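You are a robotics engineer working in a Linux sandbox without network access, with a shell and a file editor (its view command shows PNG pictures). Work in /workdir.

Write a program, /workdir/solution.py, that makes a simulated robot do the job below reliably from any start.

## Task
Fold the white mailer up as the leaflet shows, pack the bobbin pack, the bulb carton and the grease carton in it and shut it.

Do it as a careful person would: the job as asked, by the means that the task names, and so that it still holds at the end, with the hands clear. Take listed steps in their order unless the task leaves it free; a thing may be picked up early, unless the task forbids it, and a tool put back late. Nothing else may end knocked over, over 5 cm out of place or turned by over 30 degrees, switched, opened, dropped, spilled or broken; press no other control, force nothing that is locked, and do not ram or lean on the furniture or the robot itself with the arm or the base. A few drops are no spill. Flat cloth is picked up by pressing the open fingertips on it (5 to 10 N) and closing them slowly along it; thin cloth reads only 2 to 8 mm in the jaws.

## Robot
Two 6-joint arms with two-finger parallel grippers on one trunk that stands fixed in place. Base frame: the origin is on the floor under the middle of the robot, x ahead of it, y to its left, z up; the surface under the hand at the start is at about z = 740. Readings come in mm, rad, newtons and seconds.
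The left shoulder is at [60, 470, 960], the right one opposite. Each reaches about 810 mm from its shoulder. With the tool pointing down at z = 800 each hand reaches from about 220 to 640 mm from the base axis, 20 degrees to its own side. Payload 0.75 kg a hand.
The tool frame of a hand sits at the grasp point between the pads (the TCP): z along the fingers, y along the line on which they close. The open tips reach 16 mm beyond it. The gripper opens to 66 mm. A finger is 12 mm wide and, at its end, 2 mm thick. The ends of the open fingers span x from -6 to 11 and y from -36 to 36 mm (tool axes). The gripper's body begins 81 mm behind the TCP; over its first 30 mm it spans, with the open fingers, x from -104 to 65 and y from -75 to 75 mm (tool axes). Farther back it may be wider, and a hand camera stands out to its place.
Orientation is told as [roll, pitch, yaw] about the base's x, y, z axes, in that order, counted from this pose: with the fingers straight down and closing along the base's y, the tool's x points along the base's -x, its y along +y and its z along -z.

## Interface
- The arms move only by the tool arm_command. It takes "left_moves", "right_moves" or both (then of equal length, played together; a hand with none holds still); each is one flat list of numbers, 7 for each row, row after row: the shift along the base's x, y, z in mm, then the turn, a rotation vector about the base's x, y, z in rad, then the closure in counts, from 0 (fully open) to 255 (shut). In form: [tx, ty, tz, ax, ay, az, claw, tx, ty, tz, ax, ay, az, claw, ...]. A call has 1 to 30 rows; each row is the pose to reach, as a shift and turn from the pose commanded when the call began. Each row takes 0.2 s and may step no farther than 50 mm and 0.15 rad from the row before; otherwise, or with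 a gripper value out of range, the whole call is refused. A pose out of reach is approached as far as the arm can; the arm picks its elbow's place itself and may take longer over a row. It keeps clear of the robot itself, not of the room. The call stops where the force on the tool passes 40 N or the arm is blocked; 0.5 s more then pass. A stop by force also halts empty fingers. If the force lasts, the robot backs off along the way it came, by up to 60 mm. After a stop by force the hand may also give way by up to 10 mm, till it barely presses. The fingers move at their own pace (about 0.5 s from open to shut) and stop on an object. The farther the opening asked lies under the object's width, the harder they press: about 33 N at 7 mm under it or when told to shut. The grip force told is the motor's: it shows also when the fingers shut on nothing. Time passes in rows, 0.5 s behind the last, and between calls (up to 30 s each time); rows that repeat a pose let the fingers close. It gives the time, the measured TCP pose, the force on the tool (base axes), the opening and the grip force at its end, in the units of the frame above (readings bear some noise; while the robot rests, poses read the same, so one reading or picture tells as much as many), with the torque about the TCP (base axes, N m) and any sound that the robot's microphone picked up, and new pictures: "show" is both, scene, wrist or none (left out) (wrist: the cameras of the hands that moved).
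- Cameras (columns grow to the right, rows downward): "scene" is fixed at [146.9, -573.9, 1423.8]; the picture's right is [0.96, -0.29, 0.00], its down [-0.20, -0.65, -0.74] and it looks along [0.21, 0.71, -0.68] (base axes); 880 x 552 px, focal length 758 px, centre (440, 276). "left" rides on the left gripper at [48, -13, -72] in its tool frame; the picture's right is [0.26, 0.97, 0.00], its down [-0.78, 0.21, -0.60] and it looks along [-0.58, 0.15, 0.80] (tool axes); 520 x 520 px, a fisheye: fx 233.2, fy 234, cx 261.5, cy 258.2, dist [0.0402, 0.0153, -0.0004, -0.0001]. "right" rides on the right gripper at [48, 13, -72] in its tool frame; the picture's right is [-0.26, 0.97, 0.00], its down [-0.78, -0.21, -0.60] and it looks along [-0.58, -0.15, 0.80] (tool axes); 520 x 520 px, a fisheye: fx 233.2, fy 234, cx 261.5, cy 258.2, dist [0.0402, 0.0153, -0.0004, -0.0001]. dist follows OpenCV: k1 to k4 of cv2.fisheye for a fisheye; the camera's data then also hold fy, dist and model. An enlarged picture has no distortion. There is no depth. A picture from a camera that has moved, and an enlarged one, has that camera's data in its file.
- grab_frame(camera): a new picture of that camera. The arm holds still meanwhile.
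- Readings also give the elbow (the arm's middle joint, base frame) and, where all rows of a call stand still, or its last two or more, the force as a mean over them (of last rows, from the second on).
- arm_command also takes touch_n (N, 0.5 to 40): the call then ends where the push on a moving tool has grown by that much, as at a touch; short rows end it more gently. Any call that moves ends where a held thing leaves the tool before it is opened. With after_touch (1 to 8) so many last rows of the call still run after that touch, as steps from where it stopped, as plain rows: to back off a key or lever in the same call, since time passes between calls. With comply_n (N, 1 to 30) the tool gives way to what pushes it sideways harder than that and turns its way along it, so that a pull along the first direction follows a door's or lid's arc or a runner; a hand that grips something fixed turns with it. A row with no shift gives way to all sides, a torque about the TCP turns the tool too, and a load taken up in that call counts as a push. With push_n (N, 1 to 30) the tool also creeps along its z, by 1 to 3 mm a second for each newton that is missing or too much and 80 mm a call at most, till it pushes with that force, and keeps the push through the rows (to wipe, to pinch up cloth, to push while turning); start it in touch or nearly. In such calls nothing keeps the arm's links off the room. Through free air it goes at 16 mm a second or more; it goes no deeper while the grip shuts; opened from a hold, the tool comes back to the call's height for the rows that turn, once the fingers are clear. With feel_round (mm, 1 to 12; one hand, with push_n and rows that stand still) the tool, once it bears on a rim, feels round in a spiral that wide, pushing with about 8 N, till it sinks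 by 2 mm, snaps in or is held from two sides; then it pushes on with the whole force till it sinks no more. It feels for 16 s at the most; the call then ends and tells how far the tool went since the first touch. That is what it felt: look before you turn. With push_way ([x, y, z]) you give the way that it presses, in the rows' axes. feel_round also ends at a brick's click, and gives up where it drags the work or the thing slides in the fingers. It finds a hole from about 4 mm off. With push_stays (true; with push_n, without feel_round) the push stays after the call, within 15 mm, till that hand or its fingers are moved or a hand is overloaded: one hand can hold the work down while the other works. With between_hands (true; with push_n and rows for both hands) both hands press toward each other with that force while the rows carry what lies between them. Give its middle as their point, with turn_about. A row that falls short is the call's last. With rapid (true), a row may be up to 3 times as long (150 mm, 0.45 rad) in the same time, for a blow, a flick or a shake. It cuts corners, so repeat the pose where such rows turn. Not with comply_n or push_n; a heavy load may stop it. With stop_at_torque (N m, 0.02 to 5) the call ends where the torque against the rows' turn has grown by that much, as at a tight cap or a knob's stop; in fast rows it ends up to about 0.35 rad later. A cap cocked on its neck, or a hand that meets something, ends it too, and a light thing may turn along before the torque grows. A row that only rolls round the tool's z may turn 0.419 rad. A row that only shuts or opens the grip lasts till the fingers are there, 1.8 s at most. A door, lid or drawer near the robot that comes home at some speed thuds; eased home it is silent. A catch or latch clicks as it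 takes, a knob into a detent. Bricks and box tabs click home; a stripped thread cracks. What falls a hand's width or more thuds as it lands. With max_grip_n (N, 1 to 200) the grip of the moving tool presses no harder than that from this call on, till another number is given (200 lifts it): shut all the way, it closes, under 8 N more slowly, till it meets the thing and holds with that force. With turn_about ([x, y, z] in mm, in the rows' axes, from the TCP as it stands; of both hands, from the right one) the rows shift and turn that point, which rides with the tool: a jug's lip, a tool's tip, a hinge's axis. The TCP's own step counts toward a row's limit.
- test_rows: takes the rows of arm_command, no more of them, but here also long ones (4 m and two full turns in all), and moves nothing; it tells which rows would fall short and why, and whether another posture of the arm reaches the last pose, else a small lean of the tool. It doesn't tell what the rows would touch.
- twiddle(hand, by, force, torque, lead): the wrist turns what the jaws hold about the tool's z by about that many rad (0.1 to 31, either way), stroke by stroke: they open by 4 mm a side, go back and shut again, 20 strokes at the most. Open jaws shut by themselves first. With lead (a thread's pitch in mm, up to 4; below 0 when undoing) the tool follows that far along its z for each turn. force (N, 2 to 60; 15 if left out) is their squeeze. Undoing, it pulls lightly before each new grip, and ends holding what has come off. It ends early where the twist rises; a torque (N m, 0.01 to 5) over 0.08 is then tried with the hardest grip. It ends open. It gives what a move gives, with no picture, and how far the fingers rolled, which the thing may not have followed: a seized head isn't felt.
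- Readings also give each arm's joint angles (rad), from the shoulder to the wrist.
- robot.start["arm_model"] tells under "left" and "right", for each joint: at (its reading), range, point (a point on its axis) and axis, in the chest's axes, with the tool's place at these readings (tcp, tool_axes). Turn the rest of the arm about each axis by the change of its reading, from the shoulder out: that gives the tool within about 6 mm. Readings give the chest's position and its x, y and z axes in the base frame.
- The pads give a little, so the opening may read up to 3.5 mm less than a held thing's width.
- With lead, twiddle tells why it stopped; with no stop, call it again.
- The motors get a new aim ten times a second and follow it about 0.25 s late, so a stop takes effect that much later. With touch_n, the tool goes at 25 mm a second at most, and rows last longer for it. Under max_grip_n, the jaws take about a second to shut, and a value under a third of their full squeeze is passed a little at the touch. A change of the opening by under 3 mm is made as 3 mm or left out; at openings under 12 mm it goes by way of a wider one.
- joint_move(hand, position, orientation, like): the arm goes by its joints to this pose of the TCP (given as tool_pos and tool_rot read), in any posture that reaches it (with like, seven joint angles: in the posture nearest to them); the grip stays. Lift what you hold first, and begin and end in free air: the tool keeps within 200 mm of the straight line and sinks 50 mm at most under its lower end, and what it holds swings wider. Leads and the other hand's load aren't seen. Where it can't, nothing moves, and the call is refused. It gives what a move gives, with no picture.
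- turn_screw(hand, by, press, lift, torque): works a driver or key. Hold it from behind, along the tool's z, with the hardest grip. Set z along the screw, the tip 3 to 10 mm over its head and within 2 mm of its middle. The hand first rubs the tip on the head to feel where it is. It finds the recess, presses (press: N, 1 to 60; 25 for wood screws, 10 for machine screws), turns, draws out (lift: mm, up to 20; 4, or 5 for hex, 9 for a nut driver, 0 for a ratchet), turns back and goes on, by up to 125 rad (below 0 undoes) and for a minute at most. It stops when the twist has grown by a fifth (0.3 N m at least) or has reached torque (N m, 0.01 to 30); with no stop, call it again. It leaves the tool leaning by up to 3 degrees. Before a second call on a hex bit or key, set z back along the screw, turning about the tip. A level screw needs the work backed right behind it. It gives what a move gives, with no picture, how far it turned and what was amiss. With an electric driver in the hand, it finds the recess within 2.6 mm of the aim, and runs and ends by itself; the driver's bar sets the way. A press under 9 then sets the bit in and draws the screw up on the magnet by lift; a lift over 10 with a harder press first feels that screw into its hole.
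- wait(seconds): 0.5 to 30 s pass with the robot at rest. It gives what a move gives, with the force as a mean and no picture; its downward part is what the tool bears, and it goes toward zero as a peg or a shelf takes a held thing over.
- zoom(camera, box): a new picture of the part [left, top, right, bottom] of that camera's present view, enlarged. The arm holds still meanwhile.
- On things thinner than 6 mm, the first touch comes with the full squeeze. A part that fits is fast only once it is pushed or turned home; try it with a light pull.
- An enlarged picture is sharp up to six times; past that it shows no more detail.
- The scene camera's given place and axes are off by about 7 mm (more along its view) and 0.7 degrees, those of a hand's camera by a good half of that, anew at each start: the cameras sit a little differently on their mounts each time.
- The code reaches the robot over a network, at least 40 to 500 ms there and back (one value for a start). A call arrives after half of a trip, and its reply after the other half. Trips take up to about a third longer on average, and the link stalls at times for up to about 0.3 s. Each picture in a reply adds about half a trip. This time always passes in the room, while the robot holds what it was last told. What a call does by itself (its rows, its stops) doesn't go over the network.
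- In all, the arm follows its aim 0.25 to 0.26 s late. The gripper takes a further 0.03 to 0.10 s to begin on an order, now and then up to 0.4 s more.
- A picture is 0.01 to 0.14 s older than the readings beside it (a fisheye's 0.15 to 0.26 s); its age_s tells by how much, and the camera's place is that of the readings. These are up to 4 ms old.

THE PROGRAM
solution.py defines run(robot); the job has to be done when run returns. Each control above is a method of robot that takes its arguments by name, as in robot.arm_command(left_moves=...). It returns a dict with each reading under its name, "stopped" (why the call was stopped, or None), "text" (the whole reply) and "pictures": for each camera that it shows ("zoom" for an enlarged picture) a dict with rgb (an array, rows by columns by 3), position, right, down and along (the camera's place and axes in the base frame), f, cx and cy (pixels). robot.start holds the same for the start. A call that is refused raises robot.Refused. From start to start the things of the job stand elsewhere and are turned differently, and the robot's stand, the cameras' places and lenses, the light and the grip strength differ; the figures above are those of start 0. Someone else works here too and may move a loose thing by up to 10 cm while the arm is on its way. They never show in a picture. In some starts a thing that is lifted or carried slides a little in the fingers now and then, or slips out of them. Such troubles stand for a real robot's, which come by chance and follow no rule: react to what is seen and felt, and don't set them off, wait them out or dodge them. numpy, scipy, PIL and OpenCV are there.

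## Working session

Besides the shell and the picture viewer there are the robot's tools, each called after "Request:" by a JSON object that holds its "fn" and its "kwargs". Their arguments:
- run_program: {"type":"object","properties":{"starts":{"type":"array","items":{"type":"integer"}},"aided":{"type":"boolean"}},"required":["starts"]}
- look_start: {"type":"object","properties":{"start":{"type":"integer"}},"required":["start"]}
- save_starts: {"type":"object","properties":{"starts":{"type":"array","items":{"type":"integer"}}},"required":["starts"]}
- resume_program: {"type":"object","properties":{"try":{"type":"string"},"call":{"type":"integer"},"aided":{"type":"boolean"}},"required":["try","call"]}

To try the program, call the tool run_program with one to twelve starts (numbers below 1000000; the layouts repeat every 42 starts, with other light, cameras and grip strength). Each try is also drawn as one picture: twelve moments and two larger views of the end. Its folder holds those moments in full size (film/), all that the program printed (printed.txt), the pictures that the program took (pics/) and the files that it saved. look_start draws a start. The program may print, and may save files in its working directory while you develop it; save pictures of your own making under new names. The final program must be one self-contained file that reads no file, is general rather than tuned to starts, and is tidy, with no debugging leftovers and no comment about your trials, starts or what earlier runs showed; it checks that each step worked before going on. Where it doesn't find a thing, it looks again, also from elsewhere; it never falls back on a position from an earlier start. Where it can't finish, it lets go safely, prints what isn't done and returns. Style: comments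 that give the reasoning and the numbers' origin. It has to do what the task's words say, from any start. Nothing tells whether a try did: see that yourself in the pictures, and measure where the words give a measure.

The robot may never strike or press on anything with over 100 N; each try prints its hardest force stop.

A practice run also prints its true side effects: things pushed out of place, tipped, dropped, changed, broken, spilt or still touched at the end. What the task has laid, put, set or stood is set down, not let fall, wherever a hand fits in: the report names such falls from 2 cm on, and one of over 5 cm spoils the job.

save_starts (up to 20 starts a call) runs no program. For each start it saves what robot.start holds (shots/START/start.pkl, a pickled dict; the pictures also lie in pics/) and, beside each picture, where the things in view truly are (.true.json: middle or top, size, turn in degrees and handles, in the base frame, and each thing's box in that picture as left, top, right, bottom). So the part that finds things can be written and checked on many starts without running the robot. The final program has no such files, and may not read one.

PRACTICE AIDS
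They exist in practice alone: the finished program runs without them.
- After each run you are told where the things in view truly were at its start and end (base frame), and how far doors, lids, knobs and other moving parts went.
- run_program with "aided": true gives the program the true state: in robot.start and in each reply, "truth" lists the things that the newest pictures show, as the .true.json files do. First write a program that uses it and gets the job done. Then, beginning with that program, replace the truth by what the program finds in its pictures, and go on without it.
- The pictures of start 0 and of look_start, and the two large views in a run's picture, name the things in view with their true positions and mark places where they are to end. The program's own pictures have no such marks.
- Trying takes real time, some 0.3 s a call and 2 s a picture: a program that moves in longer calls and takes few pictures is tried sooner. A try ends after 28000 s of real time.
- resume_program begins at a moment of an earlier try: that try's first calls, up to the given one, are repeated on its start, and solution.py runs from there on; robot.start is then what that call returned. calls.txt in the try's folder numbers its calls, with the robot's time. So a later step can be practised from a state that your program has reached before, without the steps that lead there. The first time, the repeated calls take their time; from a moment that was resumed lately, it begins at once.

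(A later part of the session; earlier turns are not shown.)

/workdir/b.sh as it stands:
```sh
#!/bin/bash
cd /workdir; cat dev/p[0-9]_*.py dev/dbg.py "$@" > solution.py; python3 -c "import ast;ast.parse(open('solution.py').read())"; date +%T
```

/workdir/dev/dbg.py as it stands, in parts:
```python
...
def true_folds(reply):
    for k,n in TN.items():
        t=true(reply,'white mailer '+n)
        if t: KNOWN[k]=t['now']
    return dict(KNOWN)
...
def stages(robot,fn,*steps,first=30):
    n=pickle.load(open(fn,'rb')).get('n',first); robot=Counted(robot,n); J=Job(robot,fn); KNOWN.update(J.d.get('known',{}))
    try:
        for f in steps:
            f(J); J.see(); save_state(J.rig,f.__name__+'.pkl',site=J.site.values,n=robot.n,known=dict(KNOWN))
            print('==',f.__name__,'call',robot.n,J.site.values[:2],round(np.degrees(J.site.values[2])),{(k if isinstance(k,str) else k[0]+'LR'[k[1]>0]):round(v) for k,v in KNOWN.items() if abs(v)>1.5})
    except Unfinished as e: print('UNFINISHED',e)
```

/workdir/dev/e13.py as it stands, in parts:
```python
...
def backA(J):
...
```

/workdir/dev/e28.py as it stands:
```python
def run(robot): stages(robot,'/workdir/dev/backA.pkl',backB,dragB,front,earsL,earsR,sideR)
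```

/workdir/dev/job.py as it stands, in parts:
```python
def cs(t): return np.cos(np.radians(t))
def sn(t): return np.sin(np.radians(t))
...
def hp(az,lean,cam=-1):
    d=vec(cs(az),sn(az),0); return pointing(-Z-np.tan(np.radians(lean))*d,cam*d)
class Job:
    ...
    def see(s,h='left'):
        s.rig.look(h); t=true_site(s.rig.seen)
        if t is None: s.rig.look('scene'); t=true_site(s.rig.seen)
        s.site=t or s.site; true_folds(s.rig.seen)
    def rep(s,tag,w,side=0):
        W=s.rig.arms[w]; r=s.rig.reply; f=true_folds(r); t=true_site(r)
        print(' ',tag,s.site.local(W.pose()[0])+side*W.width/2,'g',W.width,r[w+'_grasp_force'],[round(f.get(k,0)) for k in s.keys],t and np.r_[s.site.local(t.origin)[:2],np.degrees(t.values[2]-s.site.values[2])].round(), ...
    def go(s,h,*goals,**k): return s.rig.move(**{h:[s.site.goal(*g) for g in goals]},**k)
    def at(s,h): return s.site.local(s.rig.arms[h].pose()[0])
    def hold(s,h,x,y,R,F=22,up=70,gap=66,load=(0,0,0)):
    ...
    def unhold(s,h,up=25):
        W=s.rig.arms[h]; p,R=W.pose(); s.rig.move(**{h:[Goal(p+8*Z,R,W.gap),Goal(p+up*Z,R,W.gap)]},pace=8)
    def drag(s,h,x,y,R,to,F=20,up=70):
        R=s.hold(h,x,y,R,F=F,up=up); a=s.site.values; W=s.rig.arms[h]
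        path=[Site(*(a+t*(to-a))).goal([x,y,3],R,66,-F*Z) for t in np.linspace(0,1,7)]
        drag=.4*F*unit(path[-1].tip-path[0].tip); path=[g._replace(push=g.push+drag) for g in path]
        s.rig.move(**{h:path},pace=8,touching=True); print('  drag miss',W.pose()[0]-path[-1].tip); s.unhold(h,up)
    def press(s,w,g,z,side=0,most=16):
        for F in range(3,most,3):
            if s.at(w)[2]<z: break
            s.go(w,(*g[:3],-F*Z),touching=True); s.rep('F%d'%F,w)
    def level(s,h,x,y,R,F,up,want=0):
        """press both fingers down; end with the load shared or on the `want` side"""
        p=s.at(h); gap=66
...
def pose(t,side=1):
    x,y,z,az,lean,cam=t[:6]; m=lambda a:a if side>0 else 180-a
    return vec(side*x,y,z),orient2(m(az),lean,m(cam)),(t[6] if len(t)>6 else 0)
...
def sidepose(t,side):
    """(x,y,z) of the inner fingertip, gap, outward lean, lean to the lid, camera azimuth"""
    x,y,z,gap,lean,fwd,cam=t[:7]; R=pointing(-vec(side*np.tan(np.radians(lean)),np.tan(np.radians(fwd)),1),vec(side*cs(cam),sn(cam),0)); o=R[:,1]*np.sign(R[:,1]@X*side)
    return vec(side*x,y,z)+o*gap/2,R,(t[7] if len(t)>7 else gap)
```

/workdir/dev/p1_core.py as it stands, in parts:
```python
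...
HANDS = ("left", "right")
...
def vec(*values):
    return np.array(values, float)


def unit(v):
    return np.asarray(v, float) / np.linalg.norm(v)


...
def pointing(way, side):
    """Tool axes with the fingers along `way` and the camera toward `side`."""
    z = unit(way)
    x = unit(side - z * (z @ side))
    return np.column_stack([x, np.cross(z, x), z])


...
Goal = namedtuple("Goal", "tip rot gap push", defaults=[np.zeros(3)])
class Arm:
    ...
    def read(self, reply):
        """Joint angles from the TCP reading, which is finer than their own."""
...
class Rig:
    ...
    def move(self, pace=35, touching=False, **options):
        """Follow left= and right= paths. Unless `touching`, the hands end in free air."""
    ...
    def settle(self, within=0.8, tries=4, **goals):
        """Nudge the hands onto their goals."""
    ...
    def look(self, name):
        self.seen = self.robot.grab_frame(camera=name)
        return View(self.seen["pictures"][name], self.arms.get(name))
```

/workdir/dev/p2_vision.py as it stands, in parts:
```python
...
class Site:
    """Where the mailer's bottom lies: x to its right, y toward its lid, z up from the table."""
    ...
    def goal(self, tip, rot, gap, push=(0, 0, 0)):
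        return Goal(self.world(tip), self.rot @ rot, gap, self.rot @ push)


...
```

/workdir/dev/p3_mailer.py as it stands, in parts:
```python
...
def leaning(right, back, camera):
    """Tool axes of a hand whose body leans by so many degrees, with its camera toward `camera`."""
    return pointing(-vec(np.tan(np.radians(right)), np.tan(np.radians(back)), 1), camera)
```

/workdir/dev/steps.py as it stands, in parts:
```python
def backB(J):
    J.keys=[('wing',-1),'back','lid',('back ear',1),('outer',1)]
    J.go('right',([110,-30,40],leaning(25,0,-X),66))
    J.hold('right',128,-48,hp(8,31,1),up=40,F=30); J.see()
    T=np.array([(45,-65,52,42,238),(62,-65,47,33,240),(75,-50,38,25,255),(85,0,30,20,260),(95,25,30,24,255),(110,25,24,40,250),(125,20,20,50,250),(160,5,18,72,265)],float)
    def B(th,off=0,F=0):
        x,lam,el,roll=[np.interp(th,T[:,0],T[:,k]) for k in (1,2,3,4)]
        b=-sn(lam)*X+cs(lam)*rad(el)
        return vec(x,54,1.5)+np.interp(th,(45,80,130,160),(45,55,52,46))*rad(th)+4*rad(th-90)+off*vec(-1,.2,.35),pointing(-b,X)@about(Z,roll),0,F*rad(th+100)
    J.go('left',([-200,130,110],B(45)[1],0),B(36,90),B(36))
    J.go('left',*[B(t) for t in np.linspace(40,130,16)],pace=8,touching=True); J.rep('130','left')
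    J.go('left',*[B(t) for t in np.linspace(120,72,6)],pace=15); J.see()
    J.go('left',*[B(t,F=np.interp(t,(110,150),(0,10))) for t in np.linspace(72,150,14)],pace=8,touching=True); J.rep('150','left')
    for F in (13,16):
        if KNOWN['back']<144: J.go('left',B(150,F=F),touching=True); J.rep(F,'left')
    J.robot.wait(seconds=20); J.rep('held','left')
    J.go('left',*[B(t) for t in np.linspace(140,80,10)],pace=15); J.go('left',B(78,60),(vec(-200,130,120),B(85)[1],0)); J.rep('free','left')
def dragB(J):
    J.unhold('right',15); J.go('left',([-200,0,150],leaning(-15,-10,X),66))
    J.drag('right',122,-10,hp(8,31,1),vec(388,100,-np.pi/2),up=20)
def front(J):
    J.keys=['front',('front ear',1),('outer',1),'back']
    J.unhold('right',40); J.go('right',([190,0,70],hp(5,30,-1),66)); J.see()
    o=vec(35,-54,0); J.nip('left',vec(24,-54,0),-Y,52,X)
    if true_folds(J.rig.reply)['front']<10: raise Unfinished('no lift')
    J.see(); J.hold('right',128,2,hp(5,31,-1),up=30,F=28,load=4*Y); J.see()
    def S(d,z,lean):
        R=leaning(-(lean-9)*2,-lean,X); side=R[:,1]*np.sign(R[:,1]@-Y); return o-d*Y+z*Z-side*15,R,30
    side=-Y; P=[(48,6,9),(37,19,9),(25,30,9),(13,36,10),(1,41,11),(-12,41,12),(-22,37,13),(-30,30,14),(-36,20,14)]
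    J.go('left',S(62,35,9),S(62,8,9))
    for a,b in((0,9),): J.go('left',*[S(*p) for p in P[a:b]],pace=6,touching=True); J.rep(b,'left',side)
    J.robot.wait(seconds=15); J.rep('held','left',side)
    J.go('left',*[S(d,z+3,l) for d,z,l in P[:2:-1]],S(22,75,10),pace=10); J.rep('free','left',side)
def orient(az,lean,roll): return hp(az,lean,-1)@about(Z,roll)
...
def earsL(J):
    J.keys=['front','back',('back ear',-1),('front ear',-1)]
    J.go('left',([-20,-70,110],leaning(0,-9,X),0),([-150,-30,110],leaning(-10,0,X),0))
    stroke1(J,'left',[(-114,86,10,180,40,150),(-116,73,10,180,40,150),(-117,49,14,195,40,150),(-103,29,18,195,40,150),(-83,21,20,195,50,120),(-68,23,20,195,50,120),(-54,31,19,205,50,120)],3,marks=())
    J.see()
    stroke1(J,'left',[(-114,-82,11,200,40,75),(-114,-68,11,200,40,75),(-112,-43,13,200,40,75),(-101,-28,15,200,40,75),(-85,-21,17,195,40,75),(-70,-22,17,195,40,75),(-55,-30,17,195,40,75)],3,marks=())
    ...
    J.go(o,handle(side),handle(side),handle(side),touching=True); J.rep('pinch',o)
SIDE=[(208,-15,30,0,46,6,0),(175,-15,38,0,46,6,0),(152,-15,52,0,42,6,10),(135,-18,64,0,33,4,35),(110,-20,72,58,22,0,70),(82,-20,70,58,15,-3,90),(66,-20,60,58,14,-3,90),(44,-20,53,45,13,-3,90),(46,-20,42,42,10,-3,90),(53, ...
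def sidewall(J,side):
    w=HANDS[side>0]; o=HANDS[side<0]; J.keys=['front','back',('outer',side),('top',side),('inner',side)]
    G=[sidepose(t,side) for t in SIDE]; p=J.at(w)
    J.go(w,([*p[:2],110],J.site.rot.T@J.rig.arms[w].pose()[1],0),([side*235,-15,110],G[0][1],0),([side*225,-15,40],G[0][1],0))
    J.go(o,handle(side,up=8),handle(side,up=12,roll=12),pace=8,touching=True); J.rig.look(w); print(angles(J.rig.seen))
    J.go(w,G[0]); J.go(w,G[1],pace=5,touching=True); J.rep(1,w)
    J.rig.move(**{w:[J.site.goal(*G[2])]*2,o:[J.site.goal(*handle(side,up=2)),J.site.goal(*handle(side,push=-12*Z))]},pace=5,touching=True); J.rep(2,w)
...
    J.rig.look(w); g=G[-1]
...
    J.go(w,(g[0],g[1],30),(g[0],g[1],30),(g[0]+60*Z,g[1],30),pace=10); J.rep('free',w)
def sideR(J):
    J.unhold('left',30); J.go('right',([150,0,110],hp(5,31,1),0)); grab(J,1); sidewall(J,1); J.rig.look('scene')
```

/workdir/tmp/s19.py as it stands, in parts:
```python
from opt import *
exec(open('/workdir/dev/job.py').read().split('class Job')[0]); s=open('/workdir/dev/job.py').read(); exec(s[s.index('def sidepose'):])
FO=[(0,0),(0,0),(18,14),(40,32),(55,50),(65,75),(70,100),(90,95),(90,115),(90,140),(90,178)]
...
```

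View /workdir/tmp/m.png

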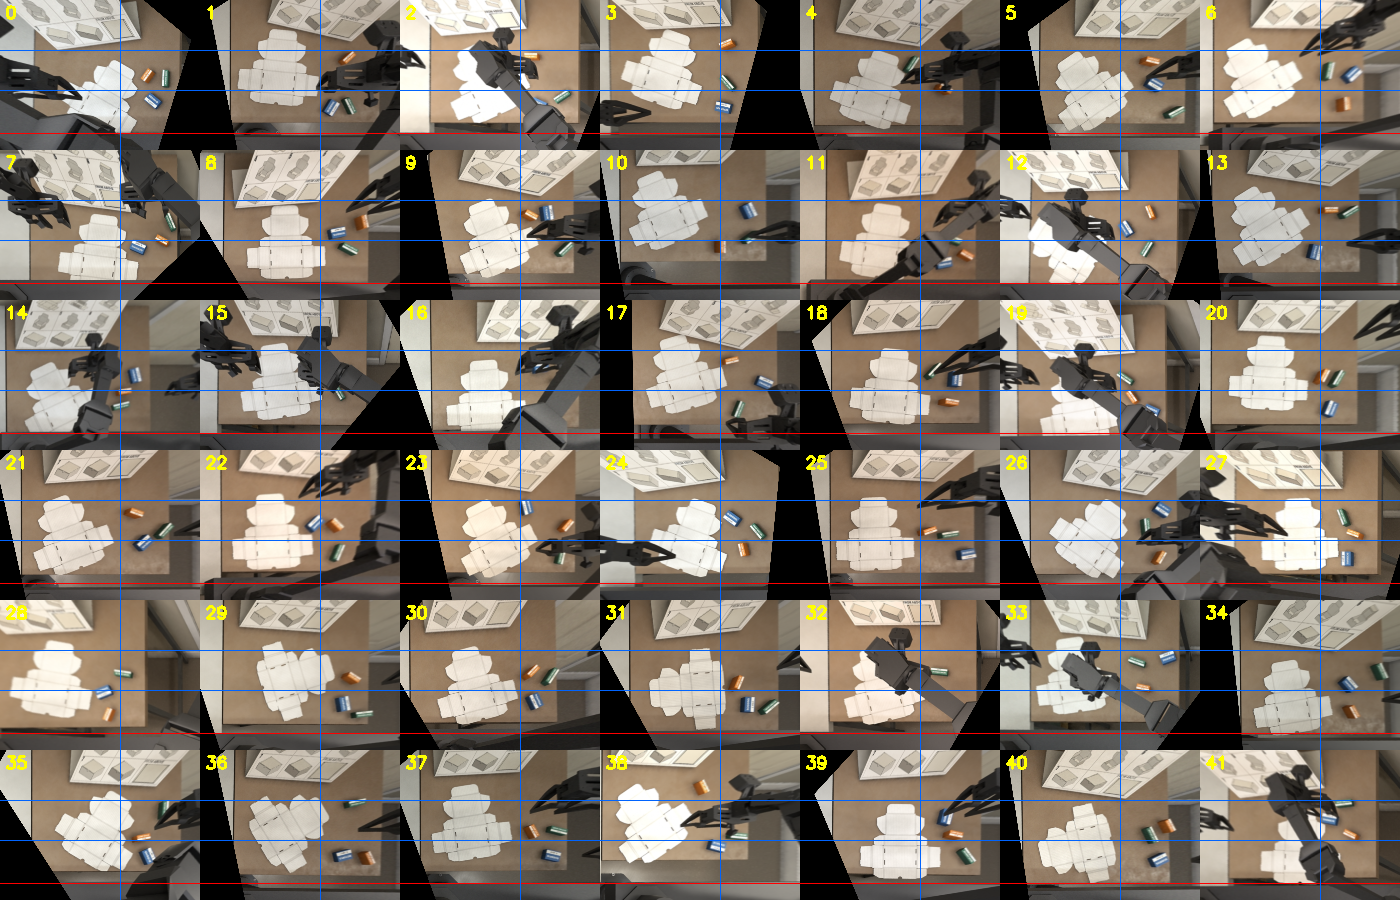

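```bash
cd /workdir && python3 - <<'E'
s=open('dev/job.py').read()
a=s.index("    def drag("); b=s.index("    def press(")
s=s[:a]+'''    def drag(s,h,x,y,R,to,F=20,up=70):
        R=s.hold(h,x,y,R,F=F,up=up); s.see(h); a=s.site.values; W=s.rig.arms[h]; p=s.at(h); p[2]=3
        path=[Site(*(a+t*(to-a))).goal(p,R,66,-F*Z) for t in np.linspace(0,1,7)]
        drag=.4*F*unit(path[-1].tip-path[0].tip); path=[g._replace(push=g.push+drag) for g in path]
        s.rig.move(**{h:path},pace=8,touching=True); g=path[-1]
        for _ in range(4):
            miss=(path[-1].tip-W.pose()[0])*(1,1,0)
            if np.linalg.norm(miss)<3: break
            g=g._replace(tip=g.tip+.8*miss); s.rig.move(**{h:g},pace=8,touching=True)
        print('  drag miss',miss); s.rig.move(**{h:Goal(W.pose()[0]*(1,1,0)+g.tip*(0,0,1),g.rot,66,-F*Z)},touching=True); s.unhold(h,up)
'''+s[b:]
open('dev/job.py','w').write(s)
s=open('dev/steps.py').read()
s=s.replace("""    J.go('right',([110,-30,40],leaning(25,0,-X),66))
    J.hold('right',128,-48,hp(8,31,1),up=40,F=30); J.see()
""","""    J.unhold('right',15); J.go('left',([-20,-70,110],leaning(0,-9,X),0),([-200,-30,130],leaning(-10,0,X),0),([-230,60,130],leaning(-20,10,-Y),0))
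    J.hold('right',140,0,hp(5,31,-1),up=15,F=30); J.see()
""")
s=s.replace("""    J.unhold('right',15); J.go('left',([-200,0,150],leaning(-15,-10,X),66))
    J.drag('right',122,-10,hp(8,31,1),vec(388,100,-np.pi/2),up=20)""","""    J.go('left',([-200,0,150],leaning(-15,-10,X),66))
    J.drag('right',135,0,hp(5,31,-1),vec(365,110,-np.pi/2),up=40)""")
s=s.replace("J.hold('right',128,2,","J.hold('right',136,2,").replace("    J.unhold('right',40); J.go('right',([190,0,70],hp(5,30,-1),66)); J.see()\n    o=vec(35","    J.go('right',([190,0,70],hp(5,30,-1),66)); J.see()\n    o=vec(35")
s=s.replace("    J.go('left',([-20,-70,110],leaning(0,-9,X),0),([-150,-30,110],leaning(-10,0,X),0))\n    stroke1","    J.go('left',([-200,60,110],orient(180,40,150),0)); J.see()\n    stroke1")
open('dev/steps.py','w').write(s)
open('dev/e28.py','w').write("def run(robot): stages(robot,'/workdir/dev/backA.pkl',dragB,front,backB,earsL,earsR,sideR)\n")
E
./b.sh dev/job.py dev/steps.py dev/e28.py
```

```text
02:36:18
```

Request:
{"fn": "resume_program", "kwargs": {"try": "032_start39", "call": 62, "aided": true}}

```text
start 39: the program ran to its end; ended at 242 s after 40 calls; force stops 1, the hardest at 40 N; side effects: parcel back is still touched; parcel right roll is still touched; picture: runs/059_start39/film.png
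truly, at the start (base frame, mm): white mailer middle [320.0, 115.0, 741.0], turned -90.0 degrees; bobbin pack middle [511.0, -94.0, 748.0], turned -104.0 degrees; white mailer inside top [324.0, 115.0, 743.0], turned -90.0 degrees; bulb carton middle [423.0, -125.0, 753.0], turned 169.0 degrees; grease carton middle [324.0, -195.0, 750.0], turned -52.0 degrees; white mailer left back ear middle [399.0, 219.0, 741.0], turned to 0.0 degrees (shut 90.0, open 0.0); white mailer back wall middle [400.0, 115.0, 741.0], turned to -0.0 degrees (shut 90.0, open 0.0); white mailer left outer wall middle [319.0, 225.0, 741.0], turned to -0.0 degrees (shut 90.0, open 0.0); white mailer left lid wing middle [480.0, 207.0, 741.0], turned to 0.0 degrees (shut 90.0, open 0.0); white mailer left wall top middle [319.0, 255.0, 741.0], turned to 0.0 degrees (shut 90.0, open 0.0); white mailer lid middle [479.0, 115.0, 741.0], turned to -0.0 degrees (shut 90.0, open 0.0); white mailer left inner wall middle [319.0, 284.0, 741.0], turned to 0.0 degrees (shut 90.0, open 0.0); white mailer left front ear middle [240.0, 218.0, 741.0], turned to -0.0 degrees (shut 90.0, open 0.0); white mailer front wall middle [239.0, 115.0, 741.0], turned to -0.0 degrees (shut 90.0, open 0.0); white mailer right back ear middle [399.0, 12.0, 741.0], turned to 0.0 degrees (shut 90.0, open 0.0); white mailer right lid wing middle [480.0, 24.0, 741.0], turned to 0.0 degrees (shut 90.0, open 0.0)
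truly, at the end (base frame, mm): white mailer middle [377.0, 108.0, 742.0], turned -95.0 degrees; bobbin pack middle [511.0, -94.0, 748.0], turned -104.0 degrees; white mailer inside top [381.0, 107.0, 743.0], turned -95.0 degrees; bulb carton middle [423.0, -125.0, 753.0], turned 169.0 degrees; grease carton middle [324.0, -195.0, 750.0], turned -52.0 degrees; white mailer right wall top middle [365.0, -32.0, 742.0], turned to -0.7 degrees (shut 90.0, open 0.0); white mailer right inner wall middle [362.0, -61.0, 741.0], turned to 0.7 degrees (shut 90.0, open 0.0); white mailer left back ear middle [461.0, 204.0, 756.0], turned to 0.1 degrees (shut 90.0, open 0.0); white mailer right outer wall middle [367.0, -2.0, 742.0], turned to 0.0 degrees (shut 90.0, open 0.0); white mailer left lid wing middle [518.0, 179.0, 814.0], turned to 51.3 degrees (shut 90.0, open 0.0); white mailer right front ear middle [295.0, 11.0, 758.0], turned to 0.9 degrees (shut 90.0, open 0.0); white mailer right back ear middle [443.0, -2.0, 756.0], turned to 0.1 degrees (shut 90.0, open 0.0); white mailer back wall middle [453.0, 101.0, 757.0], turned to 34.3 degrees (shut 90.0, open 0.0); white mailer lid middle [518.0, 95.0, 801.0], turned to -0.3 degrees (shut 90.0, open 0.0); white mailer left outer wall middle [387.0, 217.0, 742.0], turned to 0.6 degrees (shut 90.0, open 0.0); white mailer left wall top middle [390.0, 247.0, 742.0], turned to -0.1 degrees (shut 90.0, open 0.0)
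truly, parts that move: white mailer left back ear turns from 90 (shut) to 0 (open) degrees: 0 at the start, 0 to 0.1 on the way, 0.1 at the end; white mailer back wall turns from 90 (shut) to 0 (open) degrees: -0 at the start, -0 to 41.2 on the way, 34.3 at the end; white mailer left outer wall turns from 90 (shut) to 0 (open) degrees: -0 at the start, -0 to 0.8 on the way, 0.6 at the end; white mailer left lid wing turns from 90 (shut) to 0 (open) degrees: 0 at the start, 0 to 51.6 on the way, 51.3 at the end; white mailer left wall top turns from 90 (shut) to 0 (open) degrees: 0 at the start, -0.1 to 0 on the way, -0.1 at the end; white mailer lid turns from 90 (shut) to 0 (open) degrees: -0 at the start, -0.3 to 0.3 on the way, -0.3 at the end; white mailer left inner wall turns from 90 (shut) to 0 (open) degrees: 0 at the start, 0 to 0 on the way, -0 at the end; white mailer left front ear turns from 90 (shut) to 0 (open) degrees: -0 at the start, -0 to 0.1 on the way, 0.1 at the end
  hold right [-0.4  0. ] -0.3 [ 0.3  3.7 16.3]
  drag miss [-2.4 -0.7 -0. ]
== dragB call 73 [347. 108.] -86 {'back': 40, 'wingL': 52}
  level left [0.1] 0
  in [  22.5 -107.7   -2.4] g 61.4 6.7 [0, 1, 0, 40] [-0. -1.  0.] 
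  nip [ 22.6 -98.2  17.6] g 54.7 5.3 [46, 1, 0, 40] [-0. -1.  0.] 
  off [  23.8 -121.8   31.4] g 65.6 0.0 [18, 1, 0, 40] [1. 3. 0.] 
  hold right [-1.   0.6 -0. ] -0.3 [ 1.2 -1.1 24.3]
  biased [ 0.5  0.2 -0.1] [-2.8 -2.6 22.9]
  9 [  36.2 -113.1   13.9] g 30.1 0.0 [18, 1, 0, 40] [0. 0. 0.] 
  held [  36.2 -113.1   13.9] g 30.1 0.0 [18, 1, 0, 40] [0. 0. 0.] 
  free [ 34.3 -76.8  76.5] g 30.1 0.1 [40, 1, 0, 39] [ 1. 29. -9.] 
== front call 93 [379. 109.] -95 {'front': 40, 'back': 39, 'wingL': 52}
  hold right [-0.6  0.1] -0.4 [-0.9  0.6 22.2]
UNFINISHED the left arm's joints do not allow the pose at [463. 164. 785.]
```

```bash
cd /workdir && python3 - <<'E'
s=open('dev/job.py').read()
s=s.replace("print('  drag miss',miss); s.rig.move(**{h:Goal(W.pose()[0]*(1,1,0)+g.tip*(0,0,1),g.rot,66,-F*Z)},touching=True); s.unhold(h,up)",
"s.rig.move(**{h:Goal(W.pose()[0]*(1,1,0)+g.tip*(0,0,1),g.rot,66,-F*Z)},touching=True); s.unhold(h,up); s.see(h); k=vec(1,1,57.3); print('  drag from',a*k,'to',s.site.values*k,'miss',miss)\n        if np.abs((s.site.values-to)*k/(7,10,4)).max()>1: s.drag(h,x,y,R,to,F,up)")
open('dev/job.py','w').write(s)
s=open('dev/steps.py').read()
s=s.replace("J.hold('right',140,0,hp(5,31,-1),up=15,F=30); J.see()","J.drag('right',125,3,hp(5,31,-1),vec(318,115,-np.pi/2),up=15); J.hold('right',150,0,hp(5,31,-1),up=15,F=30); J.see()")
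s=s.replace("J.drag('right',135,0,hp(5,31,-1),vec(365,110,-np.pi/2),up=40)","J.drag('right',122,0,hp(5,31,-1),vec(380,110,-np.pi/2),up=40)")
s=s.replace("J.hold('right',136,2,","J.hold('right',127,3,")
s=s.replace("    J.go('left',([-200,60,110],orient(180,40,150),0)); J.see()","    J.unhold('right',15); J.drag('right',125,0,hp(5,31,-1),vec(372,110,-np.pi/2),up=15); J.hold('right',127,0,hp(5,31,-1),up=15,F=26); J.go('left',([-200,60,110],orient(180,40,150),0)); J.see()")
open('dev/steps.py','w').write(s)
E
./b.sh dev/job.py dev/steps.py dev/e28.py
```

```text
02:39:10
```

Request:
{"fn": "resume_program", "kwargs": {"try": "032_start39", "call": 62, "aided": true}}

```text
start 39: the program ran to its end; ended at 501 s after 144 calls; force stops 0; side effects: parcel front is still touched; parcel right inner is still touched; picture: runs/060_start39/film.png
truly, at the start (base frame, mm): white mailer middle [320.0, 115.0, 741.0], turned -90.0 degrees; bobbin pack middle [511.0, -94.0, 748.0], turned -104.0 degrees; white mailer inside top [324.0, 115.0, 743.0], turned -90.0 degrees; bulb carton middle [423.0, -125.0, 753.0], turned 169.0 degrees; grease carton middle [324.0, -195.0, 750.0], turned -52.0 degrees; white mailer left back ear middle [399.0, 219.0, 741.0], turned to 0.0 degrees (shut 90.0, open 0.0); white mailer back wall middle [400.0, 115.0, 741.0], turned to -0.0 degrees (shut 90.0, open 0.0); white mailer left outer wall middle [319.0, 225.0, 741.0], turned to -0.0 degrees (shut 90.0, open 0.0); white mailer left lid wing middle [480.0, 207.0, 741.0], turned to 0.0 degrees (shut 90.0, open 0.0); white mailer left wall top middle [319.0, 255.0, 741.0], turned to 0.0 degrees (shut 90.0, open 0.0); white mailer lid middle [479.0, 115.0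, 741.0], turned to -0.0 degrees (shut 90.0, open 0.0); white mailer left inner wall middle [319.0, 284.0, 741.0], turned to 0.0 degrees (shut 90.0, open 0.0); white mailer left front ear middle [240.0, 218.0, 741.0], turned to -0.0 degrees (shut 90.0, open 0.0); white mailer front wall middle [239.0, 115.0, 741.0], turned to -0.0 degrees (shut 90.0, open 0.0); white mailer right back ear middle [399.0, 12.0, 741.0], turned to 0.0 degrees (shut 90.0, open 0.0); white mailer right lid wing middle [480.0, 24.0, 741.0], turned to 0.0 degrees (shut 90.0, open 0.0)
truly, at the end (base frame, mm): white mailer middle [367.0, 110.0, 742.0], turned -89.0 degrees; bobbin pack middle [511.0, -94.0, 748.0], turned -104.0 degrees; white mailer inside top [371.0, 111.0, 743.0], turned -89.0 degrees; bulb carton middle [424.0, -128.0, 753.0], turned 169.0 degrees; grease carton middle [324.0, -195.0, 750.0], turned -52.0 degrees; white mailer right inner wall middle [368.0, 22.0, 803.0], turned to 52.8 degrees (shut 90.0, open 0.0); white mailer front wall middle [311.0, 110.0, 768.0], turned to 86.8 degrees (shut 90.0, open 0.0); white mailer left front ear middle [334.0, 193.0, 768.0], turned to 83.1 degrees (shut 90.0, open 0.0); white mailer right wall top middle [368.0, -2.0, 789.0], turned to 46.1 degrees (shut 90.0, open 0.0); white mailer right front ear middle [336.0, 28.0, 768.0], turned to 84.6 degrees (shut 90.0, open 0.0); white mailer right outer wall middle [368.0, 12.0, 763.0], turned to 55.2 degrees (shut 90.0, open 0.0); white mailer right back ear middle [402.0, 28.0, 770.0], turned to 81.7 degrees (shut 90.0, open 0.0); white mailer right lid wing middle [435.0, 20.0, 847.0], turned to 0.1 degrees (shut 90.0, open 0.0); white mailer left outer wall middle [366.0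, 220.0, 742.0], turned to 0.9 degrees (shut 90.0, open 0.0); white mailer left back ear middle [400.0, 193.0, 770.0], turned to 84.9 degrees (shut 90.0, open 0.0); white mailer left wall top middle [366.0, 250.0, 742.0], turned to 1.2 degrees (shut 90.0, open 0.0)
truly, parts that move: white mailer left back ear turns from 90 (shut) to 0 (open) degrees: 0 at the start, -28.6 to 144.9 on the way, 84.9 at the end; white mailer back wall turns from 90 (shut) to 0 (open) degrees: -0 at the start, -0 to 148.4 on the way, 82.4 at the end; white mailer left outer wall turns from 90 (shut) to 0 (open) degrees: -0 at the start, -0.6 to 6.2 on the way, 0.9 at the end; white mailer left lid wing turns from 90 (shut) to 0 (open) degrees: 0 at the start, 0 to 51.6 on the way, 41.5 at the end; white mailer left wall top turns from 90 (shut) to 0 (open) degrees: 0 at the start, 0 to 2.9 on the way, 1.2 at the end; white mailer lid turns from 90 (shut) to 0 (open) degrees: -0 at the start, -0.1 to 4.1 on the way, 1.3 at the end; white mailer left inner wall turns from 90 (shut) to 0 (open) degrees: 0 at the start, 0 to 0.1 on the way, 0.1 at the end; white mailer left front ear turns from 90 (shut) to 0 (open) degrees: -0 at the start, -19.9 to 140.6 on the way, 83.1 at the end
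.] -87 {'front': 76, 'back': 89, 'front earL': -8, 'back earL': -14, 'back earR': -14, 'lid': 3, 'wingL': 41, 'front earR': -8}
  hold right [-0.6 -0.1] -0.4 [-0.4  1.5 16.5]
  drag from [305. 115. -88.] to [371. 110. -90.] miss [-0.2 -0.9 -0. ]
  hold right [-0.1] 0 [-2.8 -1.8 17.9]
  7 [-55.   32.1  18.1] g 0.0 23.4 [76, 78, 145, -8] [0. 0. 0.] 
  free [-141.2   21.4   64. ] g 0.0 22.9 [76, 78, 85, -8] [0. 0. 0.] 
  7 [-57.  -28.1  17.5] g 0.0 23.3 [80, 78, 85, 141] [0. 0. 1.] 
  free [-136.6  -40.4   61.1] g 0.0 23.8 [80, 78, 85, 83] [-0. -1.  1.] 
== earsL call 149 [370. 110.] -89 {'front': 80, 'back': 78, 'front earL': 83, 'back earL': 85, 'back earR': -14, 'topR': 5, 'wingL': 42, 'front earR': -8}
  hold left [ 0.7 -0.2] 0.5 [-2.5 -1.6 19.2]
  7 [51.6 29.6 17.9] g 0.0 25.2 [80, 80, 137, -8, 0] [-1.  0.  0.] 
  free [143.9  26.2  61.6] g 0.0 25.4 [80, 80, 82, -8, 0] [-1.  0.  0.] 
  7 [ 41.9 -25.7  18.8] g 30.1 0.4 [80, 80, 82, 131, 0] [0. 1. 0.] 
  free [ 92.8 -22.3  73. ] g 30.1 0.2 [80, 80, 82, 78, 0] [-1.  1.  0.] 
== earsR call 170 [370. 110.] -89 {'front': 80, 'back': 80, 'front earL': 83, 'back earL': 85, 'back earR': 82, 'topR': 5, 'wingL': 42, 'front earR': 78}
  pinch [-35.6 -58.1  37.2] g 2.6 33.2 [86, 80, 82, 78, 0] [ 1. -2.  0.] 
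[[366.0, 111.0, 768.0] -90 t12] Bac=80 Fro=84 LBacEar=85 LFroEar=83 LLidWin=42 LOut=6 LTop=3 RFroEar=78 RTop=5
  1 [174.6 -14.1  37.6] g 0.0 24.3 [84, 80, 0, 5, 1] [-1. -4. -1.] 
  2 [155.1 -11.6  48.9] g 0.0 24.9 [87, 80, 28, 16, 12] [-1. -3.  0.] 
  3 [139.2 -11.3  63.6] g 0.0 24.5 [87, 80, 39, 20, 15] [-1. -3.  0.] 
  4 [108.7 -24.2  61.2] g 57.9 0.1 [89, 80, 63, 16, 11] [-1. -3.  0.] 
  5 [ 84.3 -14.3  63. ] g 57.6 0.1 [87, 80, 84, 12, 7] [-1. -3.  0.] 
  6 [ 68.4 -15.   56.3] g 57.3 0.0 [87, 80, 91, 44, 12] [-1. -3.  0.] 
  7 [ 45.9 -12.8  51.6] g 45.1 0.1 [87, 80, 90, 76, 14] [-1. -3.  0.] 
  8 [ 45.5 -12.8  46.5] g 42.2 0.1 [87, 81, 90, 79, 24] [-1. -3.  0.] 
  9 [ 49.7 -15.9  33.7] g 33.6 1.1 [87, 81, 88, 77, 58] [-1. -3.  0.] 
  10 [ 66.2 -15.4  31.5] g 13.8 10.8 [87, 82, 89, 79, 89] [-1. -3.  0.] 
  sq [ 73.3 -15.5  31.5] g 12.8 32.7 [87, 82, 89, 77, 92] [-1. -3.  0.] 
None
  sq [ 73.2 -15.5  31.5] g 12.8 33.1 [87, 82, 90, 77, 92] [-1. -3.  0.] 
None
  free [ 79.6 -23.9  75. ] g 29.8 0.0 [87, 82, 55, 46, 53] [-0. -3.  0.] 
== sideR call 206 [367. 110.] -89 {'front': 87, 'back': 82, 'front earL': 83, 'back earL': 85, 'back earR': 82, 'outerR': 55, 'topR': 46, 'innerR': 53, 'wingL': 42, 'front earR': 85}
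```

```bash
cd /workdir && head -24 runs/060_start39/printed.txt | cut -c1-150; cp runs/060_start39/earsR.pkl dev/earsR2.pkl; python3 - <<'E'
s=open('dev/steps.py').read()
s=s.replace("(53,-20,28,34,4,-3,90),(74,-20,20,12,0,-3,90)]","(52,-20,26,35,4,-3,90),(57,-20,10,30,0,-3,90)]")
s=s.replace("for k in range(3,len(G)): J.go(w,G[k],pace=6,touching=True); J.rig.look(w); true_folds(J.rig.seen); J.rep(k,w,-side*X)",
"J.go(w,*G[3:9],pace=6,touching=True)\n    for k in range(9,len(G)): J.go(w,G[k],pace=6,touching=True); J.rig.look(w); true_folds(J.rig.seen); J.rep(k,w,-side*X)")
s=s.replace("J.rig.look(w); g=G[-1]","g=sidepose((75,-20,10,10,0,-3,90),side)")
s=s.replace("for gap in (6,0): J.go(w,(g[0],g[1],gap),(g[0],g[1],gap),touching=True); J.rep('sq',w); print(J.rig.reply.get('sound'))",
"for gap in (20,12,0): J.go(w,(g[0]+(10-max(gap,10))/2*side*X,g[1],gap),(g[0]+(10-max(gap,10))/2*side*X,g[1],gap),touching=True); J.rep('sq',w); print([l for l in J.rig.reply['text'].split('\\n') if 'sound' in l or 'click' in l or 'heard' in l])\n    J.rig.look(w)")
open('dev/steps.py','w').write(s)
open('dev/e28.py','w').write("def run(robot): stages(robot,'/workdir/dev/earsR2.pkl',sideR)\n")
E
./b.sh dev/job.py dev/steps.py dev/e28.py
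```

```text
  hold right [-0.2] 0 [ 3.2  5.7 14.6]
  drag from [310. 116. -86.] to [381. 107. -89.] miss [-3.7  0.4 -0. ]
== dragB call 75 [381. 107.] -89 {'back': 40, 'wingL': 52}
  level left [-0.3] 0
  in [  23.2 -107.2   -2.2] g 61.8 5.7 [0, 1, 0, 40] [-0. -1.  0.] 
  nip [ 23.1 -95.2  15.2] g 47.4 0.0 [19, 1, 0, 40] [0. 2. 0.] 
  off [  25.6 -122.8   33.3] g 65.9 0.0 [18, 1, 0, 39] [ 3. 10. -1.] 
  hold right [0.2] 0 [-2.2 -1.  21.3]
  biased [ 0.3  0.3 -0.1] [-4.2 -1.3 19.9]
  9 [ 40.3 -25.7  28.6] g 30.7 2.2 [140, -5, 0, 39] [0. 1. 0.] 
  held [ 40.3 -25.7  28.6] g 30.7 2.2 [140, -5, 0, 39] [0. 1. 0.] 
  free [ 34.1 -79.4  72.1] g 30.1 0.1 [86, -8, 0, 39] [1. 1. 0.] 
== front call 93 [392. 104.] -90 {'front': 86, 'back': 39, 'front earL': -8, 'wingL': 52, 'front earR': -8}
  hold right [-0.3] 0 [-1.9 -2.3 17.5]
  drag from [391. 104. -91.] to [322. 113. -92.] miss [-0.2  0.  -0. ]
  hold right [-0.3] 0 [-2.   0.3 22.3]
  130 [19.9 38.1 47. ] g 0.0 23.4 [51, 95, 4, -3, 3] [ 20. -13.   4.] 
  150 [16.4 13.3 35. ] g 0.0 23.6 [44, 141, 3, -7, 0] [0. 0. 1.] 
  13 [16.3 12.  33.8] g 0.0 23.9 [41, 143, 3, -12, 0] [0. 0. 1.] 
  16 [16.4 11.5 32.2] g 0.0 23.4 [38, 144, 3, -16, 0] [0. 0. 1.] 
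  held [16.4 11.5 32.2] g 0.0 23.4 [38, 144, 3, -16, 0] [0. 0. 1.] 
  free [-199.5  130.1  121.1] g 0.0 23.3 [41, 89, 3, -14, 0] [-1. -1.  1.] 
== backB call 123 [306. 116.] -87 {'front': 76, 'back': 89, 'front earL': -8, 'back earL': -14, 'back earR': -14, 'lid': 3, 'wingL': 41, 'front earR':
  hold right [-0.6 -0.1] -0.4 [-0.4  1.5 16.5]
02:47:45
```

Request:
{"fn": "resume_program", "kwargs": {"try": "060_start39", "call": 170, "aided": true}}

```text
start 39: the program ran to its end; ended at 500 s after 27 calls; force stops 0; side effects: parcel front is still touched; parcel right inner is still touched; picture: runs/061_start39/film.png
truly, at the start (base frame, mm): white mailer middle [320.0, 115.0, 741.0], turned -90.0 degrees; bobbin pack middle [511.0, -94.0, 748.0], turned -104.0 degrees; white mailer inside top [324.0, 115.0, 743.0], turned -90.0 degrees; bulb carton middle [423.0, -125.0, 753.0], turned 169.0 degrees; grease carton middle [324.0, -195.0, 750.0], turned -52.0 degrees; white mailer left back ear middle [399.0, 219.0, 741.0], turned to 0.0 degrees (shut 90.0, open 0.0); white mailer back wall middle [400.0, 115.0, 741.0], turned to -0.0 degrees (shut 90.0, open 0.0); white mailer left outer wall middle [319.0, 225.0, 741.0], turned to -0.0 degrees (shut 90.0, open 0.0); white mailer left lid wing middle [480.0, 207.0, 741.0], turned to 0.0 degrees (shut 90.0, open 0.0); white mailer left wall top middle [319.0, 255.0, 741.0], turned to 0.0 degrees (shut 90.0, open 0.0); white mailer lid middle [479.0, 115.0, 741.0], turned to -0.0 degrees (shut 90.0, open 0.0); white mailer left inner wall middle [319.0, 284.0, 741.0], turned to 0.0 degrees (shut 90.0, open 0.0); white mailer left front ear middle [240.0, 218.0, 741.0], turned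 to -0.0 degrees (shut 90.0, open 0.0); white mailer front wall middle [239.0, 115.0, 741.0], turned to -0.0 degrees (shut 90.0, open 0.0); white mailer right back ear middle [399.0, 12.0, 741.0], turned to 0.0 degrees (shut 90.0, open 0.0); white mailer right lid wing middle [480.0, 24.0, 741.0], turned to 0.0 degrees (shut 90.0, open 0.0)
truly, at the end (base frame, mm): white mailer middle [367.0, 108.0, 742.0], turned -90.0 degrees; bobbin pack middle [511.0, -94.0, 748.0], turned -104.0 degrees; white mailer inside top [371.0, 108.0, 743.0], turned -90.0 degrees; bulb carton middle [424.0, -128.0, 753.0], turned 169.0 degrees; grease carton middle [324.0, -195.0, 750.0], turned -52.0 degrees; white mailer right inner wall middle [367.0, 31.0, 798.0], turned to 66.2 degrees (shut 90.0, open 0.0); white mailer right wall top middle [367.0, 4.0, 794.0], turned to 45.5 degrees (shut 90.0, open 0.0); white mailer right front ear middle [336.0, 26.0, 769.0], turned to 86.2 degrees (shut 90.0, open 0.0); white mailer front wall middle [312.0, 108.0, 768.0], turned to 87.0 degrees (shut 90.0, open 0.0); white mailer left front ear middle [335.0, 191.0, 768.0], turned to 83.1 degrees (shut 90.0, open 0.0); white mailer right outer wall middle [367.0, 13.0, 767.0], turned to 64.8 degrees (shut 90.0, open 0.0); white mailer right back ear middle [402.0, 26.0, 771.0], turned to 83.9 degrees (shut 90.0, open 0.0); white mailer right lid wing middle [436.0, 17.0, 848.0], turned to 0.1 degrees (shut 90.0, open 0.0); white mailer left outer wall middle [367.0, 218.0, 742.0], turned to 0.9 degrees (shut 90.0, open 0.0); white mailer left back ear middle [401.0, 190.0, 770.0], turned to 84.8 degrees (shut 90.0, open 0.0); white mailer left wall top middle [367.0, 248.0, 742.0], turned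 to 1.3 degrees (shut 90.0, open 0.0)
truly, parts that move: white mailer left back ear turns from 90 (shut) to 0 (open) degrees: 0 at the start, -28.6 to 144.9 on the way, 84.8 at the end; white mailer back wall turns from 90 (shut) to 0 (open) degrees: -0 at the start, -0 to 148.4 on the way, 82.1 at the end; white mailer left outer wall turns from 90 (shut) to 0 (open) degrees: -0 at the start, -0.6 to 6.4 on the way, 0.9 at the end; white mailer left lid wing turns from 90 (shut) to 0 (open) degrees: 0 at the start, 0 to 51.6 on the way, 41.5 at the end; white mailer left wall top turns from 90 (shut) to 0 (open) degrees: 0 at the start, 0 to 3 on the way, 1.3 at the end; white mailer lid turns from 90 (shut) to 0 (open) degrees: -0 at the start, -0.1 to 4.1 on the way, 0.3 at the end; white mailer left inner wall turns from 90 (shut) to 0 (open) degrees: 0 at the start, 0 to 0.1 on the way, 0.1 at the end; white mailer left front ear turns from 90 (shut) to 0 (open) degrees: -0 at the start, -19.9 to 140.6 on the way, 83.1 at the end
  pinch [-34.9 -58.4  37.4] g 2.6 32.9 [] [ 1. -3. -1.] 
[[369.0, 111.0, 767.0] -90 t12] Bac=80 Fro=84 LBacEar=85 LFroEar=83 LLidWin=42 LOut=6 LTop=3 RFroEar=78 RTop=5
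  1 [175.  -15.3  37.8] g 0.0 24.3 [84, 80, 0, 5, 1] [-1. -1. -1.] 
  2 [155.9 -12.6  49.3] g 0.0 24.0 [87, 80, 29, 15, 11] [-0. -2.  0.] 
  9 [ 48.8 -16.9  32.8] g 35.5 0.5 [87, 81, 88, 75, 60] [-1. -1.  0.] 
  10 [ 53.9 -18.5  16.6] g 29.8 1.1 [87, 81, 88, 74, 82] [-1. -1.  0.] 
  sq [ 72.3 -19.6  13.2] g 19.8 0.7 [87, 81, 89, 73, 95] [-0. -1.  0.] stopped in row 2 (right hand): the held thing left
[]
  sq [ 75.2 -20.1   8.4] g 12.5 0.5 [87, 82, 90, 69, 109] [-1.  0.  0.] stopped in row 2 (right hand): the held thing left
[]
  sq [ 77.2 -21.7   8.5] g 8.0 32.7 [87, 82, 90, 70, 110] [ 1. -2.  0.] 
[]
  free [ 83.  -24.8  59.8] g 30.1 0.0 [87, 82, 66, 46, 66] [ 2. -3. -1.] 
== sideR call 197 [367. 108.] -90 {'front': 87, 'back': 82, 'front earL': 83, 'back earL': 85, 'back earR': 84, 'outerR': 65, 'topR': 46, 'innerR': 66, 'wingL': 42, 'front earR': 86}
```

```bash
cd /workdir && python3 - <<'E'
s=open('dev/steps.py').read()
a=s.index("    g=sidepose((75"); b=s.index("    J.go(w,(g[0],g[1],30),(g[0],g[1],30),(g[0]+60")
s=s[:a]+'''    g=sidepose((75,-20,14,10,0,-3,90),side)
    def snd(): print([l for l in J.rig.reply['text'].split('\\n') if 'sound' in l or 'click' in l or 'heard' in l],J.rig.arms[w].force)
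    for _ in range(3):
        ok=J.go(w,*[(g[0],g[1],0)]*6,touching=True,max_grip_n=12); J.rep('sq',w); snd()
        if ok: break
    for F in (8,16,24,30): J.go(w,(g[0],g[1],0,-F*Z),touching=True); J.rep(F,w); snd()
    J.rig.look(w); J.go(w,(g[0],g[1],30),touching=True,max_grip_n=200); J.rep('open',w)
'''+s[b:]
s=s.replace("(57,-20,10,30,0,-3,90)]","(57,-20,12,30,0,-3,90)]")
open('dev/steps.py','w').write(s)
E
./b.sh dev/job.py dev/steps.py dev/e28.py
```

```text
02:55:32
```

Request:
{"fn": "resume_program", "kwargs": {"try": "060_start39", "call": 170, "aided": true}}

```text
start 39: the program ran to its end; ended at 504 s after 30 calls; force stops 0; side effects: parcel front is still touched; picture: runs/062_start39/film.png
truly, at the start (base frame, mm): white mailer middle [320.0, 115.0, 741.0], turned -90.0 degrees; bobbin pack middle [511.0, -94.0, 748.0], turned -104.0 degrees; white mailer inside top [324.0, 115.0, 743.0], turned -90.0 degrees; bulb carton middle [423.0, -125.0, 753.0], turned 169.0 degrees; grease carton middle [324.0, -195.0, 750.0], turned -52.0 degrees; white mailer left back ear middle [399.0, 219.0, 741.0], turned to 0.0 degrees (shut 90.0, open 0.0); white mailer back wall middle [400.0, 115.0, 741.0], turned to -0.0 degrees (shut 90.0, open 0.0); white mailer left outer wall middle [319.0, 225.0, 741.0], turned to -0.0 degrees (shut 90.0, open 0.0); white mailer left lid wing middle [480.0, 207.0, 741.0], turned to 0.0 degrees (shut 90.0, open 0.0); white mailer left wall top middle [319.0, 255.0, 741.0], turned to 0.0 degrees (shut 90.0, open 0.0); white mailer lid middle [479.0, 115.0, 741.0], turned to -0.0 degrees (shut 90.0, open 0.0); white mailer left inner wall middle [319.0, 284.0, 741.0], turned to 0.0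 degrees (shut 90.0, open 0.0); white mailer left front ear middle [240.0, 218.0, 741.0], turned to -0.0 degrees (shut 90.0, open 0.0); white mailer front wall middle [239.0, 115.0, 741.0], turned to -0.0 degrees (shut 90.0, open 0.0); white mailer right back ear middle [399.0, 12.0, 741.0], turned to 0.0 degrees (shut 90.0, open 0.0); white mailer right lid wing middle [480.0, 24.0, 741.0], turned to 0.0 degrees (shut 90.0, open 0.0)
truly, at the end (base frame, mm): white mailer middle [367.0, 109.0, 742.0], turned -90.0 degrees; bobbin pack middle [511.0, -94.0, 748.0], turned -104.0 degrees; white mailer inside top [371.0, 109.0, 743.0], turned -90.0 degrees; bulb carton middle [424.0, -128.0, 753.0], turned 169.0 degrees; grease carton middle [324.0, -195.0, 750.0], turned -52.0 degrees; white mailer right wall top middle [367.0, 29.0, 796.0], turned to 72.0 degrees (shut 90.0, open 0.0); white mailer front wall middle [311.0, 109.0, 768.0], turned to 86.8 degrees (shut 90.0, open 0.0); white mailer left front ear middle [334.0, 192.0, 768.0], turned to 83.1 degrees (shut 90.0, open 0.0); white mailer right front ear middle [335.0, 29.0, 768.0], turned to 89.5 degrees (shut 90.0, open 0.0); white mailer right inner wall middle [367.0, 33.0, 771.0], turned to 106.9 degrees (shut 90.0, open 0.0); white mailer right outer wall middle [367.0, 26.0, 768.0], turned to 89.7 degrees (shut 90.0, open 0.0); white mailer right back ear middle [400.0, 29.0, 770.0], turned to 89.5 degrees (shut 90.0, open 0.0); white mailer right lid wing middle [434.0, 18.0, 847.0], turned to 0.1 degrees (shut 90.0, open 0.0); white mailer left outer wall middle [367.0, 219.0, 742.0], turned to 0.9 degrees (shut 90.0, open 0.0); white mailer left back ear middle [400.0, 191.0, 770.0], turned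 to 84.8 degrees (shut 90.0, open 0.0); white mailer left wall top middle [367.0, 249.0, 742.0], turned to 1.2 degrees (shut 90.0, open 0.0)
truly, parts that move: white mailer left back ear turns from 90 (shut) to 0 (open) degrees: 0 at the start, 0 to 85 on the way, 84.8 at the end; white mailer back wall turns from 90 (shut) to 0 (open) degrees: -0 at the start, -0 to 82.6 on the way, 82.6 at the end; white mailer left outer wall turns from 90 (shut) to 0 (open) degrees: -0 at the start, -0.1 to 6.5 on the way, 0.9 at the end; white mailer left lid wing turns from 90 (shut) to 0 (open) degrees: 0 at the start, 0 to 41.5 on the way, 41.5 at the end; white mailer left wall top turns from 90 (shut) to 0 (open) degrees: 0 at the start, 0 to 3 on the way, 1.2 at the end; white mailer lid turns from 90 (shut) to 0 (open) degrees: -0 at the start, -0 to 0.2 on the way, 0.2 at the end; white mailer left inner wall turns from 90 (shut) to 0 (open) degrees: 0 at the start, 0 to 0.1 on the way, 0.1 at the end; white mailer left front ear turns from 90 (shut) to 0 (open) degrees: -0 at the start, -0 to 83.2 on the way, 83.1 at the end
  pinch [-36.9 -58.2  35.8] g 2.6 32.9 [] [-2. -2.  0.] 
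[[369.0, 112.0, 769.0] -89 t13] Bac=80 Fro=83 LBacEar=85 LFroEar=83 LLidWin=42 LOut=6 LTop=3 RFroEar=78 RTop=5
  1 [175.7 -14.2  38. ] g 0.0 24.4 [83, 80, 0, 5, 1] [-2. -1.  0.] 
  2 [155.6 -13.3  49.4] g 0.0 24.1 [87, 80, 28, 16, 12] [-3. -1.  0.] 
  9 [ 50.2 -15.4  33.7] g 34.6 0.5 [87, 81, 88, 75, 63] [-3. -1.  0.] 
  10 [ 53.7 -18.3  19.1] g 29.8 1.3 [87, 81, 88, 74, 83] [-3. -1.  0.] 
  sq [ 76.3 -24.3  14.2] g 10.6 8.1 [87, 81, 90, 70, 108] [ 1. -4. -1.] 
[] [ 4.8 13.7  0.2]
  8 [ 76.8 -23.6  14.3] g 8.6 15.4 [87, 82, 90, 70, 110] [ 1. -3. -1.] 
[] [0.2 2.9 6.5]
  16 [ 76.8 -23.6  14.1] g 8.6 15.2 [87, 82, 90, 70, 110] [ 1. -3. -1.] 
[] [ 0.5  3.2 10.4]
  24 [ 76.8 -23.6  14.1] g 8.6 15.4 [87, 82, 90, 70, 110] [ 1. -3. -1.] 
[] [ 0.2  5.4 16.7]
  30 [ 76.8 -23.5  13.3] g 9.0 15.4 [87, 82, 90, 72, 108] [ 1. -3. -1.] 
[] [-0.5  2.5 21.3]
  open [ 83.9 -22.4   3. ] g 29.4 0.1 [87, 83, 90, 72, 106] [ 1. -3. -1.] 
  free [ 82.2 -20.6  70.7] g 29.4 0.0 [87, 83, 90, 72, 107] [ 1. -3. -1.] 
== sideR call 200 [367. 109.] -90 {'front': 87, 'back': 83, 'front earL': 83, 'back earL': 85, 'back earR': 90, 'outerR': 90, 'topR': 72, 'innerR': 107, 'wingL': 42, 'front earR': 90}
```

```bash
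cd /workdir && cp runs/062_start39/sideR.pkl dev/sideR.pkl; cat > dev/e28.py <<'E'
def seat(J,side=1):
    w=HANDS[side>0]; J.keys=['front','back',('outer',side),('top',side),('inner',side)]; J.see(w)
    R=pointing(-Z,vec(side*cs(50),sn(50),0)); P=lambda z,F=0:(vec(side*77,-15,z),R,0,-F*Z)
    J.go(w,P(75)); J.go(w,P(64)); J.rig.settle(**{w:J.site.goal(*P(64))}); J.rig.look(w)
    for F in (0,5,10,15,20,26,32):
        J.go(w,P(57,F),touching=True); J.rep(F,w); print(J.rig.arms[w].force,[l for l in J.rig.reply['text'].split('\n') if not any(k in l for k in('left','right','chest','time_s'))])
    J.go(w,P(57),P(90)); J.rep('free',w); J.rig.look(w)
def run(robot): stages(robot,'/workdir/dev/sideR.pkl',seat)
E
./b.sh dev/job.py dev/steps.py dev/e28.py
```

```text
02:57:59
```

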